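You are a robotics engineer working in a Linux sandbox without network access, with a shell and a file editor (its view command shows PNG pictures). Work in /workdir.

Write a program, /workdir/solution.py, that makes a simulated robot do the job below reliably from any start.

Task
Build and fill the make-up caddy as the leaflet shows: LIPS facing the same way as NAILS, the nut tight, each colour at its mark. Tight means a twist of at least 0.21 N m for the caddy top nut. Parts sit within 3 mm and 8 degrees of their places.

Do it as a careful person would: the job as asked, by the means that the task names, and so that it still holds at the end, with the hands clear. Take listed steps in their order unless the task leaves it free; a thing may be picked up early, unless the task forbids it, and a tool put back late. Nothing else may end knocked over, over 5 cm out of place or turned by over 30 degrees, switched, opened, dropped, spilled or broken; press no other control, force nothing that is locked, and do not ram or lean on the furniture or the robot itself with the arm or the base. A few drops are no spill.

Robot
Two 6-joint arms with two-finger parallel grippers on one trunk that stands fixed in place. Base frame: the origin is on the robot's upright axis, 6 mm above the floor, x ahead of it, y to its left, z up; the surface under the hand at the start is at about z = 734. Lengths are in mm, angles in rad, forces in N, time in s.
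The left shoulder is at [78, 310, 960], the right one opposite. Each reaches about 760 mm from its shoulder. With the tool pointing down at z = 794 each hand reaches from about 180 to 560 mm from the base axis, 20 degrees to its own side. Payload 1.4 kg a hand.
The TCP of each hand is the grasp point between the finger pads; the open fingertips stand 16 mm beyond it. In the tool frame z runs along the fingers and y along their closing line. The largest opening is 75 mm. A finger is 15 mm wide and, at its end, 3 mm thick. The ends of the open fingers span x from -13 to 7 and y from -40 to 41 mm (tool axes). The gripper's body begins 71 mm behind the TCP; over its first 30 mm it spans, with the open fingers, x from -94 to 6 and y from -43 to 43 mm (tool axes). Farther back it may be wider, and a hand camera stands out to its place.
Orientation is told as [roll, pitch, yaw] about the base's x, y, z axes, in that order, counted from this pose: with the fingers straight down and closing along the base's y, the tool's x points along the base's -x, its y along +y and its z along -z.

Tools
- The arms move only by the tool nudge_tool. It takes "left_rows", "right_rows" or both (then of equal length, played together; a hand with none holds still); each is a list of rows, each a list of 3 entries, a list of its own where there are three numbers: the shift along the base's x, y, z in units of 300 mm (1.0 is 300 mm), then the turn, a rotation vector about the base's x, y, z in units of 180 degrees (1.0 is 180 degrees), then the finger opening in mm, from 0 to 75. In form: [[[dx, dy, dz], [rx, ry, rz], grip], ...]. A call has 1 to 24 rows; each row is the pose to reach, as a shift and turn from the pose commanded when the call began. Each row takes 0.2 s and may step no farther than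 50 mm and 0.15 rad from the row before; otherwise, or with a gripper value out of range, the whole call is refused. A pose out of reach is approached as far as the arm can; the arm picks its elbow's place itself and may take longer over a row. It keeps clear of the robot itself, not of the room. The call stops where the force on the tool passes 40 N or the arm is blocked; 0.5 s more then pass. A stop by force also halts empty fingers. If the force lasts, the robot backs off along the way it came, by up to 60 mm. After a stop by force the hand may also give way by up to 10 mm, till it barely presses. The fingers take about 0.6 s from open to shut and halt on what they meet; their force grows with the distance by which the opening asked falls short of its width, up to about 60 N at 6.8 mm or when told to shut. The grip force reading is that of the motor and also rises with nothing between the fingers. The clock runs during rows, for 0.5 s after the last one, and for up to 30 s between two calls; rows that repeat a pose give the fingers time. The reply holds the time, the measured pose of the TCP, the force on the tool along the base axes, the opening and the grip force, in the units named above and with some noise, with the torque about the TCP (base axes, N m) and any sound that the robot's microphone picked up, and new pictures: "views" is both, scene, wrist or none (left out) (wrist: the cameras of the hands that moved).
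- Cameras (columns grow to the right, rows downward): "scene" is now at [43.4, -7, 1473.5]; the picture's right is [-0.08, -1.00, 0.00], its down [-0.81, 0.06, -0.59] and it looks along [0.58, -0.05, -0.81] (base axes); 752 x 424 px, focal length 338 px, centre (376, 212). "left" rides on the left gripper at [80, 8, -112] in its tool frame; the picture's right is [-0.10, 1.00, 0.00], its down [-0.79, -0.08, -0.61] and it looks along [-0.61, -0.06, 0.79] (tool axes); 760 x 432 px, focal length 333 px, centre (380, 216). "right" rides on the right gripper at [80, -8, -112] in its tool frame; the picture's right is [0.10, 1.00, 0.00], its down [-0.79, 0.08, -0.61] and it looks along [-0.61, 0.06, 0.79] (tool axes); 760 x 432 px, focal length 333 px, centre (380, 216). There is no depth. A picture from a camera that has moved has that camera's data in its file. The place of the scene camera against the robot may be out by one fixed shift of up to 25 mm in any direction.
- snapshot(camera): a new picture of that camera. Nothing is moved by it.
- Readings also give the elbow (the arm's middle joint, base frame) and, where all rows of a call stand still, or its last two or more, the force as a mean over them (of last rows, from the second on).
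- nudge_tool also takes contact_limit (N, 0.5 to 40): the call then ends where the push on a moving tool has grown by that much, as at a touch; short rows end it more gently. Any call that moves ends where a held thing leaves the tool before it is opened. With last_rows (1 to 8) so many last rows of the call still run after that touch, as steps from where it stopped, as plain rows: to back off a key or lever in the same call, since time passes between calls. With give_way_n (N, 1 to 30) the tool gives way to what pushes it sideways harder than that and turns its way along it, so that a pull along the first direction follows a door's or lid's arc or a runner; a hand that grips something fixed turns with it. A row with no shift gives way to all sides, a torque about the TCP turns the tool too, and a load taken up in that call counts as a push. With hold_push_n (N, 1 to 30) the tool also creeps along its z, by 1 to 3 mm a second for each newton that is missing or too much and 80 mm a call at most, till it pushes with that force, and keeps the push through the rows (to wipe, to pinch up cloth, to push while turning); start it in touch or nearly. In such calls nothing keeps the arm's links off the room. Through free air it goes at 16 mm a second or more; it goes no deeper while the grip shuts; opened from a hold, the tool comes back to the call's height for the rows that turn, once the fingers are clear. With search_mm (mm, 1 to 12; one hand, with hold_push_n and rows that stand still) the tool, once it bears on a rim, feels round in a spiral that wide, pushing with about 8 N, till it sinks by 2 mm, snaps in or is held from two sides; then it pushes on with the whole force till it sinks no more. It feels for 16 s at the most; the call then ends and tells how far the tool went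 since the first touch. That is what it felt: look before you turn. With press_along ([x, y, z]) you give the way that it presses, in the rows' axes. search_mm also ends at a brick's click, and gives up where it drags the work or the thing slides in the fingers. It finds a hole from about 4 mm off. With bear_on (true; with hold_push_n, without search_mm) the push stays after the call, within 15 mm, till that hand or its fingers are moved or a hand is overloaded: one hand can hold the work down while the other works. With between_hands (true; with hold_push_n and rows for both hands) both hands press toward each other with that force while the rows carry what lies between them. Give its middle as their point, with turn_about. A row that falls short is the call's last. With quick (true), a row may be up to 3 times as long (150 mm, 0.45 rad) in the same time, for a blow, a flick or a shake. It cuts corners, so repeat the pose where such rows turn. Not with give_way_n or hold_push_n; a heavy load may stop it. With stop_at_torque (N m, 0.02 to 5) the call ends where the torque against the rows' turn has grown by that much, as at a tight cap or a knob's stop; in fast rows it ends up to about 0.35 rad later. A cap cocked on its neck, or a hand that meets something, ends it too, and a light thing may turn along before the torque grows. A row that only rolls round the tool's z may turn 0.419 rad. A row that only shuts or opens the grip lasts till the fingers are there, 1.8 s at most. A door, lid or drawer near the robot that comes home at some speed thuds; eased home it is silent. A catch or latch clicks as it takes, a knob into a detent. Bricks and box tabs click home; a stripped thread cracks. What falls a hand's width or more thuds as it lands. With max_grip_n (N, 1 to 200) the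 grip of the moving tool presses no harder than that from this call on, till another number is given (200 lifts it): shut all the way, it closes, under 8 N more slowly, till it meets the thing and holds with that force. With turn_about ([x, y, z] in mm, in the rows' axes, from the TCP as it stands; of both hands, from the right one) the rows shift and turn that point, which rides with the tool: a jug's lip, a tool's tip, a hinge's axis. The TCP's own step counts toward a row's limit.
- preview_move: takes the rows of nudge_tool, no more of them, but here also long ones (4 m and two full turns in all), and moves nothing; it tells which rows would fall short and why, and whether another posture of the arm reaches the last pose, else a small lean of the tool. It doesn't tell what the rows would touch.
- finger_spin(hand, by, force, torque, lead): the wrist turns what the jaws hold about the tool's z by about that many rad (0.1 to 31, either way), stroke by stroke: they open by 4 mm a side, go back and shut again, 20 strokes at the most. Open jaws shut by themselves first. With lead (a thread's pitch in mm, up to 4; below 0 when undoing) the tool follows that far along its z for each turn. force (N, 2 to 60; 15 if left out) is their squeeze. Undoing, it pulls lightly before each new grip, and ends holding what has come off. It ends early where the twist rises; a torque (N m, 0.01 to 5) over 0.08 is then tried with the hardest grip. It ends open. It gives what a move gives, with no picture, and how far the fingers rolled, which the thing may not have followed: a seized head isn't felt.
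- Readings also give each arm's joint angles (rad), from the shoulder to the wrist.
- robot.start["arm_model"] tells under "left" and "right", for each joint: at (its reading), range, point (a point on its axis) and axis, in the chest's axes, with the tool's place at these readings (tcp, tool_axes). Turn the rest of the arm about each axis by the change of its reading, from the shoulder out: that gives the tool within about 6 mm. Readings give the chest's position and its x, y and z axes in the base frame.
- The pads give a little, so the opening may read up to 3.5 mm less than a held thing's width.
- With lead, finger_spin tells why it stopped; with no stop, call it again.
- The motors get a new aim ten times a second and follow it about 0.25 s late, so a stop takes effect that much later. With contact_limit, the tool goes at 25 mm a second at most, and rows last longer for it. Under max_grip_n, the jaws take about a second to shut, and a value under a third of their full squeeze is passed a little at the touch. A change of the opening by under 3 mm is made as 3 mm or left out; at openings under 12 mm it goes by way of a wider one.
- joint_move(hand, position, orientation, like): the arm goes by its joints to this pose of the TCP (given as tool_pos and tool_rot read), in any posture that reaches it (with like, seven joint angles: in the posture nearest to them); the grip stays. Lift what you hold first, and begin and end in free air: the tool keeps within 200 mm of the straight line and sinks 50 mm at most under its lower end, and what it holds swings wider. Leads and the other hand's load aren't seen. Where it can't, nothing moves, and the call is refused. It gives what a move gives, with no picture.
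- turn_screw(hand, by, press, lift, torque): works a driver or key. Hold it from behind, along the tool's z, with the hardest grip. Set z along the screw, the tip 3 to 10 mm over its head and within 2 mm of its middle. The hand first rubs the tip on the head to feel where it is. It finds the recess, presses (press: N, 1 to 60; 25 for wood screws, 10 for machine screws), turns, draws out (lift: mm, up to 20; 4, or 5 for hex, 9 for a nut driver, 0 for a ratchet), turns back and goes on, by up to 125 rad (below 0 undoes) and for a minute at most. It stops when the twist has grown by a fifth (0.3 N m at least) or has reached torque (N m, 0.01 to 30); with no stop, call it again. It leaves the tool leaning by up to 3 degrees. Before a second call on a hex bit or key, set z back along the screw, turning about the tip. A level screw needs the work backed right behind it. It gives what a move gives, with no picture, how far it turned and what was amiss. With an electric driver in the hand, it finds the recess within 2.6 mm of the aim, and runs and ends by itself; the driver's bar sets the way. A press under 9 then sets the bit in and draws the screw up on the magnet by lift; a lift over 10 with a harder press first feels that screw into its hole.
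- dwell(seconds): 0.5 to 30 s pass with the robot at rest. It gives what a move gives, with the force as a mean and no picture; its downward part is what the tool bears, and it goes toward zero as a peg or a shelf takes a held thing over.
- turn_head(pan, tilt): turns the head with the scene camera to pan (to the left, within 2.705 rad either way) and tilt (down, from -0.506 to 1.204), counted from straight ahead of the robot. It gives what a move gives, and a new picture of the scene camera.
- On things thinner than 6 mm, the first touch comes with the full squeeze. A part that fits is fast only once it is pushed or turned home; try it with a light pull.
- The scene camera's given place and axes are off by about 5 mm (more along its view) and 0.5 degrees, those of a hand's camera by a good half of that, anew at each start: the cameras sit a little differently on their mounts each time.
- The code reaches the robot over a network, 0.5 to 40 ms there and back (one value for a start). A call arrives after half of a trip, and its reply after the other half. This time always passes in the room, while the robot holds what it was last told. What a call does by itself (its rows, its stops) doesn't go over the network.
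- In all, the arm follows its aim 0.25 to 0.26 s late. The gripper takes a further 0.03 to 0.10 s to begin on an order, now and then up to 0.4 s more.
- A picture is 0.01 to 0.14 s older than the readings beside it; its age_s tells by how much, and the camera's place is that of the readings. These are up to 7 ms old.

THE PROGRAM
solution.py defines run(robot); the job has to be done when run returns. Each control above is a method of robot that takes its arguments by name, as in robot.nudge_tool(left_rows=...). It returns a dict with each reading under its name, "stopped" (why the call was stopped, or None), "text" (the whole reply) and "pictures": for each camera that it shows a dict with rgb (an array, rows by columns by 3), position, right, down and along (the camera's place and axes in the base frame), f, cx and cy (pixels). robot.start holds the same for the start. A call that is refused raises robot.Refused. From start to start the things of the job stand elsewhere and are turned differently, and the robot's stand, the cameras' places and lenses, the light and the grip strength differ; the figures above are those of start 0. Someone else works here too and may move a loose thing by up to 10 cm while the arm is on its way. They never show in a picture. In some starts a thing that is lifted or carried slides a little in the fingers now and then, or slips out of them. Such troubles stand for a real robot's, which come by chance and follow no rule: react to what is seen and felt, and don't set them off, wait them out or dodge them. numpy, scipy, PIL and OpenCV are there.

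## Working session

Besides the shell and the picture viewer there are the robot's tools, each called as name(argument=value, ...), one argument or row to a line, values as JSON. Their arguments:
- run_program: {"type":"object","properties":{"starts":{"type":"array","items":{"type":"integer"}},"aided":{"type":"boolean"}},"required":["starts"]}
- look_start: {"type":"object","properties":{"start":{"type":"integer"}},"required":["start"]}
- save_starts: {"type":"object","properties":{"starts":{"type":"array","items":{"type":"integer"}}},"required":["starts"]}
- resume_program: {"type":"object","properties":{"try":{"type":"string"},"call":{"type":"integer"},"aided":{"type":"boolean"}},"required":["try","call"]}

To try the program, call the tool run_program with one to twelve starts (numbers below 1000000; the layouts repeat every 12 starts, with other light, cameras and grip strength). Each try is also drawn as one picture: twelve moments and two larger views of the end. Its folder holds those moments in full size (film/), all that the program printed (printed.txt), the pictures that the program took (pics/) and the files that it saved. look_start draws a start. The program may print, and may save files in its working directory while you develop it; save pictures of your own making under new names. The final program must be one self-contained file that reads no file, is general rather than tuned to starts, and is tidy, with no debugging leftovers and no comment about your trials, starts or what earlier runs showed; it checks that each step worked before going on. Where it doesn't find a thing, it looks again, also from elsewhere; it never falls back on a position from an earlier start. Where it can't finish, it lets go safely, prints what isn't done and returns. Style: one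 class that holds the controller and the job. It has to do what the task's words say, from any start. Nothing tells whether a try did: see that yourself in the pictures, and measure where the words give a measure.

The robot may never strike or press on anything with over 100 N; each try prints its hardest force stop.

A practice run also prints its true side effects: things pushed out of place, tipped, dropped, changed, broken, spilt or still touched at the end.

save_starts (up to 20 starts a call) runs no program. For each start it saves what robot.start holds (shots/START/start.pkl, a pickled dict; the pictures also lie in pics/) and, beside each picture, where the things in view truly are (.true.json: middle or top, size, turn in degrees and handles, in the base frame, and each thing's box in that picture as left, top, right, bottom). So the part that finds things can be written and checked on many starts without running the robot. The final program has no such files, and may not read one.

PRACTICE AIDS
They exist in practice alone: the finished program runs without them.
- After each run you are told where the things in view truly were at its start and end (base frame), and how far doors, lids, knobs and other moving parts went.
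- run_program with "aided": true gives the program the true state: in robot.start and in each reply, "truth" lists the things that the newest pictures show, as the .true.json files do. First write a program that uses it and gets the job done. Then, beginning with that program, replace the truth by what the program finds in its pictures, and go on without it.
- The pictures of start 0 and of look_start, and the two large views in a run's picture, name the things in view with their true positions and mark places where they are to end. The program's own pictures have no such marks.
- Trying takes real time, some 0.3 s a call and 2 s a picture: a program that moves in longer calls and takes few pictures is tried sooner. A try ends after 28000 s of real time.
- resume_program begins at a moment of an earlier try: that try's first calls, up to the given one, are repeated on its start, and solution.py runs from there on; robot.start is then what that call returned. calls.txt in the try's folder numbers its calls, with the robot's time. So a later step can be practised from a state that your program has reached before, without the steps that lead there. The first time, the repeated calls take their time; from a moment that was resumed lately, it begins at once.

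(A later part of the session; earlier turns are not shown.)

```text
truly, at the start (base frame, mm): caddy base middle [484.0, -96.0, 807.0], turned 124.0 degrees; caddy divider middle [442.0, 240.0, 793.0], turned -88.0 degrees; caddy divider middle [477.0, 241.0, 793.0], turned -88.0 degrees; caddy divider middle [512.0, 243.0, 793.0], turned -88.0 degrees; caddy divider middle [547.0, 244.0, 793.0], turned -88.0 degrees; teal nail varnish middle [605.0, -402.0, 788.0], turned -83.0 degrees; yellow nail varnish middle [607.0, -302.0, 788.0], turned -103.0 degrees; blue nail varnish middle [654.0, -453.0, 788.0], turned -76.0 degrees; green nail varnish middle [656.0, -353.0, 788.0], turned -96.0 degrees; caddy top tier middle [692.0, 198.0, 772.0], turned -179.0 degrees; beige square lipstick middle [531.0, -376.0, 788.0], turned -91.0 degrees; pink square lipstick middle [469.0, -439.0, 788.0], turned -91.0 degrees; orange square lipstick middle [532.0, -311.0, 788.0], turned -91.0 degrees; red square lipstick middle [471.0, -374.0, 788.0], turned -91.0 degrees; purple square lipstick middle [529.0, -441.0, 788.0], turned -91.0 degrees; brown square lipstick middle [472.0, -309.0, 788.0], turned -91.0 degrees
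truly, at the end (base frame, mm): caddy base middle [291.0, 22.0, 807.0], turned 79.0 degrees; caddy divider middle [301.0, 71.0, 796.0], turned 79.0 degrees; caddy divider middle [281.0, -28.0, 796.0], turned -100.0 degrees; caddy divider middle [242.0, 31.0, 796.0], turned 170.0 degrees; caddy divider middle [341.0, 12.0, 796.0], turned -11.0 degrees; teal nail varnish middle [345.0, -60.0, 791.0], turned -11.0 degrees; yellow nail varnish middle [372.0, 77.0, 791.0], turned -101.0 degrees; blue nail varnish middle [212.0, -34.0, 791.0], turned 79.0 degrees; green nail varnish middle [238.0, 103.0, 791.0], turned -11.0 degrees; caddy top tier middle [291.0, 21.0, 848.0], turned 79.0 degrees; beige square lipstick middle [311.0, -23.0, 881.0], turned -11.0 degrees; pink square lipstick middle [341.0, -26.0, 804.0], turned 79.0 degrees; orange square lipstick middle [328.0, 54.0, 881.0], turned -12.0 degrees; red square lipstick middle [254.0, -13.0, 881.0], turned 79.0 degrees; purple square lipstick middle [263.0, 27.0, 881.0], turned 79.0 degrees; brown square lipstick middle [270.0, 66.0, 881.0], turned 79.0 degrees
Setback with the divider: it slipped out of the fingers.
Setback with the green varnish: it slipped out of the fingers.
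Setback with the nut: it slipped out of the fingers.
Setback with the nut: it cannot be taken where it is.
Setback with the nut: it cannot be taken where it is.
Setback with the nut: it cannot be taken where it is.
Setback with the nut: it cannot be taken where it is.
Setback with the nut: it cannot be taken where it is.
Setback with the nut: it cannot be taken where it is.
Setback with the nut: it cannot be taken where it is.
Setback with the nut: it cannot be taken where it is.
Setback with the nut: it cannot be taken where it is.
Setback with the nut: it cannot be taken where it is.
Setback with the nut: it cannot be taken where it is.
Setback with the nut: it cannot be taken where it is.
Setback with the nut: it cannot be taken where it is.
Setback with the nut: it cannot be taken where it is.
Setback with the nut: it cannot be taken where it is.
GAVE UP nut
Setback with the brown lipstick: it slipped out of the fingers.
Setback with the pink lipstick: it slipped out of the fingers.
Setback with the pink lipstick: it cannot be taken where it is.
Setback with the pink lipstick: it cannot be taken where it is.
Setback with the pink lipstick: it cannot be taken where it is.
Setback with the pink lipstick: it cannot be taken where it is.
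Setback with the pink lipstick: it cannot be taken where it is.
Setback with the pink lipstick: it cannot be taken where it is.
Setback with the pink lipstick: it cannot be taken where it is.
Setback with the pink lipstick: it cannot be taken where it is.
Setback with the pink lipstick: it cannot be taken where it is.
Setback with the pink lipstick: it cannot be taken where it is.
Setback with the pink lipstick: it cannot be taken where it is.
Setback with the pink lipstick: it cannot be taken where it is.
Setback with the pink lipstick: it cannot be taken where it is.
Setback with the pink lipstick: it cannot be taken where it is.
GAVE UP pink lipstick
The caddy is built and filled.

start 57: the program ran to its end; ended at 850 s after 435 calls; force stops 0; side effects: mc blue is still touched; picture: runs/021_start57/film.png
truly, at the start (base frame, mm): caddy base middle [494.0, -59.0, 798.0], turned 109.0 degrees; caddy divider middle [343.0, 286.0, 785.0], turned -69.0 degrees; caddy divider middle [376.0, 299.0, 785.0], turned -69.0 degrees; caddy divider middle [408.0, 312.0, 785.0], turned -69.0 degrees; caddy divider middle [441.0, 324.0, 785.0], turned -69.0 degrees; teal nail varnish middle [643.0, -309.0, 779.0], turned -70.0 degrees; yellow nail varnish middle [623.0, -211.0, 779.0], turned -90.0 degrees; blue nail varnish middle [702.0, -347.0, 779.0], turned -63.0 degrees; green nail varnish middle [682.0, -249.0, 779.0], turned -83.0 degrees; caddy top tier middle [574.0, 205.0, 763.0], turned 14.0 degrees; beige square lipstick middle [565.0, -299.0, 779.0], turned -78.0 degrees; pink square lipstick middle [519.0, -375.0, 779.0], turned -78.0 degrees; orange square lipstick middle [551.0, -236.0, 779.0], turned -78.0 degrees; red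 square lipstick middle [506.0, -312.0, 779.0], turned -78.0 degrees; purple square lipstick middle [578.0, -363.0, 779.0], turned -78.0 degrees; brown square lipstick middle [493.0, -248.0, 779.0], turned -78.0 degrees
truly, at the end (base frame, mm): caddy base middle [327.0, -13.0, 798.0], turned 34.0 degrees; caddy divider middle [263.0, 1.0, 761.0], turned 125.0 degrees; caddy divider middle [286.0, -41.0, 788.0], turned -146.0 degrees; caddy divider middle [302.0, 29.0, 788.0], turned 124.0 degrees; caddy divider middle [355.0, -55.0, 788.0], turned -56.0 degrees; teal nail varnish middle [643.0, -309.0, 779.0], turned -70.0 degrees; yellow nail varnish middle [623.0, -211.0, 779.0], turned -90.0 degrees; blue nail varnish middle [247.0, 7.0, 806.0], turned 27.0 degrees; green nail varnish middle [348.0, 82.0, 782.0], turned -57.0 degrees; caddy top tier middle [574.0, 205.0, 763.0], turned 14.0 degrees; beige square lipstick middle [565.0, -299.0, 779.0], turned -78.0 degrees; pink square lipstick middle [519.0, -375.0, 779.0], turned -78.0 degrees; orange square lipstick middle [551.0, -236.0, 779.0], turned -78.0 degrees; red square lipstick middle [506.0, -312.0, 779.0], turned -78.0 degrees; purple square lipstick middle [578.0, -363.0, 779.0], turned -78.0 degrees; brown square lipstick middle [493.0, -248.0, 779.0], turned -78.0 degrees
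t down.
Setback with the yellow varnish: there is no place to set it down.
Setback with the yellow varnish: there is no place to set it down.
Setback with the yellow varnish: there is no place to set it down.
Setback with the yellow varnish: there is no place to set it down.
GAVE UP yellow varnish
Setback with the teal varnish: there is no place to set it down.
Setback with the teal varnish: there is no place to set it down.
Setback with the teal varnish: there is no place to set it down.
Setback with the teal varnish: there is no place to set it down.
Setback with the teal varnish: there is no place to set it down.
Setback with the teal varnish: there is no place to set it down.
Setback with the teal varnish: there is no place to set it down.
Setback with the teal varnish: there is no place to set it down.
Setback with the teal varnish: there is no place to set it down.
Setback with the teal varnish: there is no place to set it down.
Setback with the teal varnish: there is no place to set it down.
Setback with the teal varnish: there is no place to set it down.
Setback with the teal varnish: there is no place to set it down.
Setback with the teal varnish: there is no place to set it down.
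Setback with the teal varnish: there is no place to set it down.
Setback with the teal varnish: there is no place to set it down.
GAVE UP teal varnish
Setback with the tier: there is no place to set it down.
Setback with the tier: there is no place to set it down.
Setback with the tier: there is no place to set it down.
Setback with the tier: there is no place to set it down.
Setback with the tier: there is no place to set it down.
Setback with the tier: there is no place to set it down.
Setback with the tier: there is no place to set it down.
Setback with the tier: there is no place to set it down.
Setback with the tier: there is no place to set it down.
Setback with the tier: there is no place to set it down.
Setback with the tier: there is no place to set it down.
Setback with the tier: there is no place to set it down.
Setback with the tier: there is no place to set it down.
Setback with the tier: there is no place to set it down.
Setback with the tier: there is no place to set it down.
Setback with the tier: there is no place to set it down.
GAVE UP tier
Stopped: the tier could not be put in. Not done: nut, brown lipstick, purple lipstick, red lipstick, orange lipstick, pink lipstick, beige lipstick.
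The hands could not be cleared: there is no place to set it down.

start 58: the program ran to its end; ended at 1662 s after 809 calls; force stops 0; side effects: none; picture: runs/021_start58/film.png
truly, at the start (base frame, mm): caddy base middle [521.0, -185.0, 801.0], turned -1.0 degrees; caddy divider middle [441.0, 237.0, 787.0], turned -96.0 degrees; caddy divider middle [475.0, 234.0, 787.0], turned -96.0 degrees; caddy divider middle [510.0, 230.0, 787.0], turned -96.0 degrees; caddy divider middle [545.0, 227.0, 787.0], turned -96.0 degrees; teal nail varnish middle [542.0, -456.0, 781.0], turned -87.0 degrees; yellow nail varnish middle [551.0, -356.0, 781.0], turned -107.0 degrees; blue nail varnish middle [588.0, -510.0, 781.0], turned -80.0 degrees; green nail varnish middle [596.0, -411.0, 781.0], turned -100.0 degrees; caddy top tier middle [688.0, 189.0, 764.0], turned -178.0 degrees; beige square lipstick middle [470.0, -425.0, 781.0], turned -95.0 degrees; pink square lipstick middle [404.0, -484.0, 781.0], turned -95.0 degrees; orange square lipstick middle [475.0, -360.0, 781.0], turned -95.0 degrees; red square lipstick middle [410.0, -420.0, 781.0], turned -95.0 degrees; purple square lipstick middle [464.0, -490.0, 781.0], turned -95.0 degrees; brown square lipstick middle [415.0, -355.0, 781.0], turned -95.0 degrees
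truly, at the end (base frame, mm): caddy base middle [334.0, -44.0, 801.0], turned 114.0 degrees; caddy divider middle [314.0, 2.0, 790.0], turned 114.0 degrees; caddy divider middle [356.0, -89.0, 790.0], turned -66.0 degrees; caddy divider middle [473.0, 4.0, 750.0], turned -38.0 degrees; caddy divider middle [380.0, -24.0, 790.0], turned 24.0 degrees; teal nail varnish middle [425.0, -79.0, 784.0], turned -156.0 degrees; yellow nail varnish middle [368.0, 48.0, 784.0], turned 115.0 degrees; blue nail varnish middle [301.0, -136.0, 784.0], turned 25.0 degrees; green nail varnish middle [244.0, -8.0, 784.0], turned 24.0 degrees; caddy top tier middle [334.0, -43.0, 841.0], turned 114.0 degrees; beige square lipstick middle [376.0, -68.0, 875.0], turned 24.0 degrees; pink square lipstick middle [361.0, -31.0, 874.0], turned -65.0 degrees; orange square lipstick middle [344.0, 5.0, 874.0], turned 25.0 degrees; red square lipstick middle [324.0, -92.0, 875.0], turned 24.0 degrees; purple square lipstick middle [307.0, -55.0, 874.0], turned -66.0 degrees; brown square lipstick middle [291.0, -19.0, 874.0], turned 26.0 degrees
Setback with the divider: it slipped out of the fingers.
Setback with the divider: it cannot be taken where it is.
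Setback with the divider: it cannot be taken where it is.
Setback with the divider: it cannot be taken where it is.
Setback with the divider: it cannot be taken where it is.
Setback with the divider: it cannot be taken where it is.
Setback with the divider: it cannot be taken where it is.
Setback with the divider: it cannot be taken where it is.
Setback with the divider: it cannot be taken where it is.
Setback with the divider: it cannot be taken where it is.
Setback with the divider: it cannot be taken where it is.
Setback with the divider: it cannot be taken where it is.
Setback with the divider: it cannot be taken where it is.
Setback with the divider: it cannot be taken where it is.
GAVE UP divider
Setback with the yellow varnish: it slipped out of the fingers.
Setback with the nut: it slipped out of the fingers.
Setback with the purple lipstick: it slipped out of the fingers.
Setback with the beige lipstick: it slipped out of the fingers.
The caddy is built and filled.

start 59: the program ran to its end; ended at 2024 s after 1002 calls; force stops 0; side effects: none; picture: runs/021_start59/film.png
truly, at the start (base frame, mm): caddy base middle [508.0, 42.0, 797.0], turned -162.0 degrees; caddy divider middle [403.0, 356.0, 783.0], turned -85.0 degrees; caddy divider middle [438.0, 358.0, 783.0], turned -85.0 degrees; caddy divider middle [473.0, 361.0, 783.0], turned -85.0 degrees; caddy divider middle [508.0, 364.0, 783.0], turned -85.0 degrees; teal nail varnish middle [548.0, -287.0, 778.0], turned -79.0 degrees; yellow nail varnish middle [543.0, -187.0, 778.0], turned -99.0 degrees; blue nail varnish middle [600.0, -334.0, 778.0], turned -72.0 degrees; green nail varnish middle [595.0, -234.0, 778.0], turned -92.0 degrees; caddy top tier middle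 [603.0, 420.0, 762.0], turned 146.0 degrees; beige square lipstick middle [471.0, -266.0, 778.0], turned -87.0 degrees; pink square lipstick middle [415.0, -333.0, 778.0], turned -87.0 degrees; orange square lipstick middle [468.0, -201.0, 778.0], turned -87.0 degrees; red square lipstick middle [412.0, -269.0, 778.0], turned -87.0 degrees; purple square lipstick middle [475.0, -330.0, 778.0], turned -87.0 degrees; brown square lipstick middle [408.0, -204.0, 778.0], turned -87.0 degrees
truly, at the end (base frame, mm): caddy base middle [344.0, 12.0, 797.0], turned 44.0 degrees; caddy divider middle [380.0, 46.0, 786.0], turned 43.0 degrees; caddy divider middle [308.0, -23.0, 787.0], turned -137.0 degrees; caddy divider middle [310.0, 49.0, 786.0], turned 134.0 degrees; caddy divider middle [378.0, -25.0, 786.0], turned -46.0 degrees; teal nail varnish middle [341.0, -86.0, 781.0], turned 43.0 degrees; yellow nail varnish middle [442.0, 11.0, 781.0], turned -47.0 degrees; blue nail varnish middle [247.0, 13.0, 781.0], turned 45.0 degrees; green nail varnish middle [460.0, -133.0, 750.0], turned -87.0 degrees; caddy top tier middle [344.0, 12.0, 838.0], turned 44.0 degrees; beige square lipstick middle [301.0, -182.0, 745.0], turned 177.0 degrees; pink square lipstick middle [364.0, -9.0, 871.0], turned -134.0 degrees; orange square lipstick middle [393.0, 19.0, 871.0], turned -47.0 degrees; red square lipstick middle [295.0, 6.0, 871.0], turned -137.0 degrees; purple square lipstick middle [324.0, 34.0, 871.0], turned 44.0 degrees; brown square lipstick middle [353.0, 61.0, 871.0], turned -137.0 degrees
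Setback with the divider: it slipped out of the fingers.
Setback with the divider: a place is out of reach.
Setback with the divider: a place is out of reach.
Setback with the divider: a place is out of reach.
Setback with the green varnish: it slipped out of the fingers.
Setback with the green varnish: it cannot be taken where it is.
Setback with the green varnish: it cannot be taken where it is.
Setback with the green varnish: it cannot be taken where it is.
Setback with the green varnish: it cannot be taken where it is.
Setback with the green varnish: it cannot be taken where it is.
Setback with the green varnish: it cannot be taken where it is.
Setback with the green varnish: it cannot be taken where it is.
Setback with the green varnish: it cannot be taken where it is.
Setback with the green varnish: it cannot be taken where it is.
Setback with the green varnish: it cannot be taken where it is.
Setback with the green varnish: it cannot be taken where it is.
Setback with the green varnish: it cannot be taken where it is.
Setback with the green varnish: it cannot be taken where it is.
Setback with the green varnish: it cannot be taken where it is.
Setback with the green varnish: it cannot be taken where it is.
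GAVE UP green varnish
Setback with the nut: it slipped out of the fingers.
Setback with the purple lipstick: it slipped out of the fingers.
Setback with the beige lipstick: it slipped out of the fingers.
Setback with the beige lipstick: it cannot be taken where it is.
Setback with the beige lipstick: it cannot be taken where it is.
Setback with the beige lipstick: it cannot be taken where it is.
Setback with the beige lipstick: it cannot be taken where it is.
Setback with the beige lipstick: it cannot be taken where it is.
Setback with the beige lipstick: it cannot be taken where it is.
Setback with the beige lipstick: it cannot be taken where it is.
Setback with the beige lipstick: it cannot be taken where it is.
Setback with the beige lipstick: it cannot be taken where it is.
Setback with the beige lipstick: it cannot be taken where it is.
Setback with the beige lipstick: it cannot be taken where it is.
Setback with the beige lipstick: it cannot be taken where it is.
Setback with the beige lipstick: it cannot be taken where it is.
Setback with the beige lipstick: it cannot be taken where it is.
GAVE UP beige lipstick
The caddy is built and filled.
```

```bash
cd /workdir; ls; ls dev dev/src; wc dev/src/*.py; cat dev/b.sh
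```

```text
__pycache__
dev
pics
runs
shots
solution.py
start0
v
dev:
arm.pkl
b.sh
ck.py
core.py
e1.py
e2.py
e3.py
e4.py
e5.py
e6.py
ed.py
exlib.py
g1.py
g10.py
g2.py
g3.py
g4.py
g5.py
g6.py
g7.py
g8.py
g9.py
gf.py
h1.py
h2.py
k1.py
kin.py
lint.py
m1.py
mont.py
mounts.pkl
o.sh
ov.py
rp.py
sh.py
src
src_018
src_020
t1.py
t10.py
t11.py
t12.py
t13.py
t14.py
t2.py
t3.py
t4.py
t5.pkl
t5.py
t6.py
t7.py
t8.py
t9.py
tr.py
w.sh
x1.py
x2.py
x3.py
x4.py

dev/src:
p1.py
p2.py
p3.py
p4.py
p5.py
p6.py
p7.py
p8.py
p9.py
wrap.py
   218   1231   8522 dev/src/p1.py
   270   2162  14922 dev/src/p2.py
   289   1935  15861 dev/src/p3.py
   544   3367  29978 dev/src/p4.py
   195   1335  11640 dev/src/p5.py
   197   1280  10848 dev/src/p6.py
    95    588   5203 dev/src/p7.py
    73    451   4235 dev/src/p8.py
   172    934   8651 dev/src/p9.py
    92    789   6575 dev/src/wrap.py
  2145  14072 116435 total
#!/bin/bash
# b.sh [final]
cd /workdir; cat dev/src/p[0-9].py > dev/core.py; if [ "$1" = final ]; then cp dev/core.py solution.py; else cat dev/core.py dev/src/wrap.py $@ > solution.py; fi; python3 -m py_compile solution.py
```

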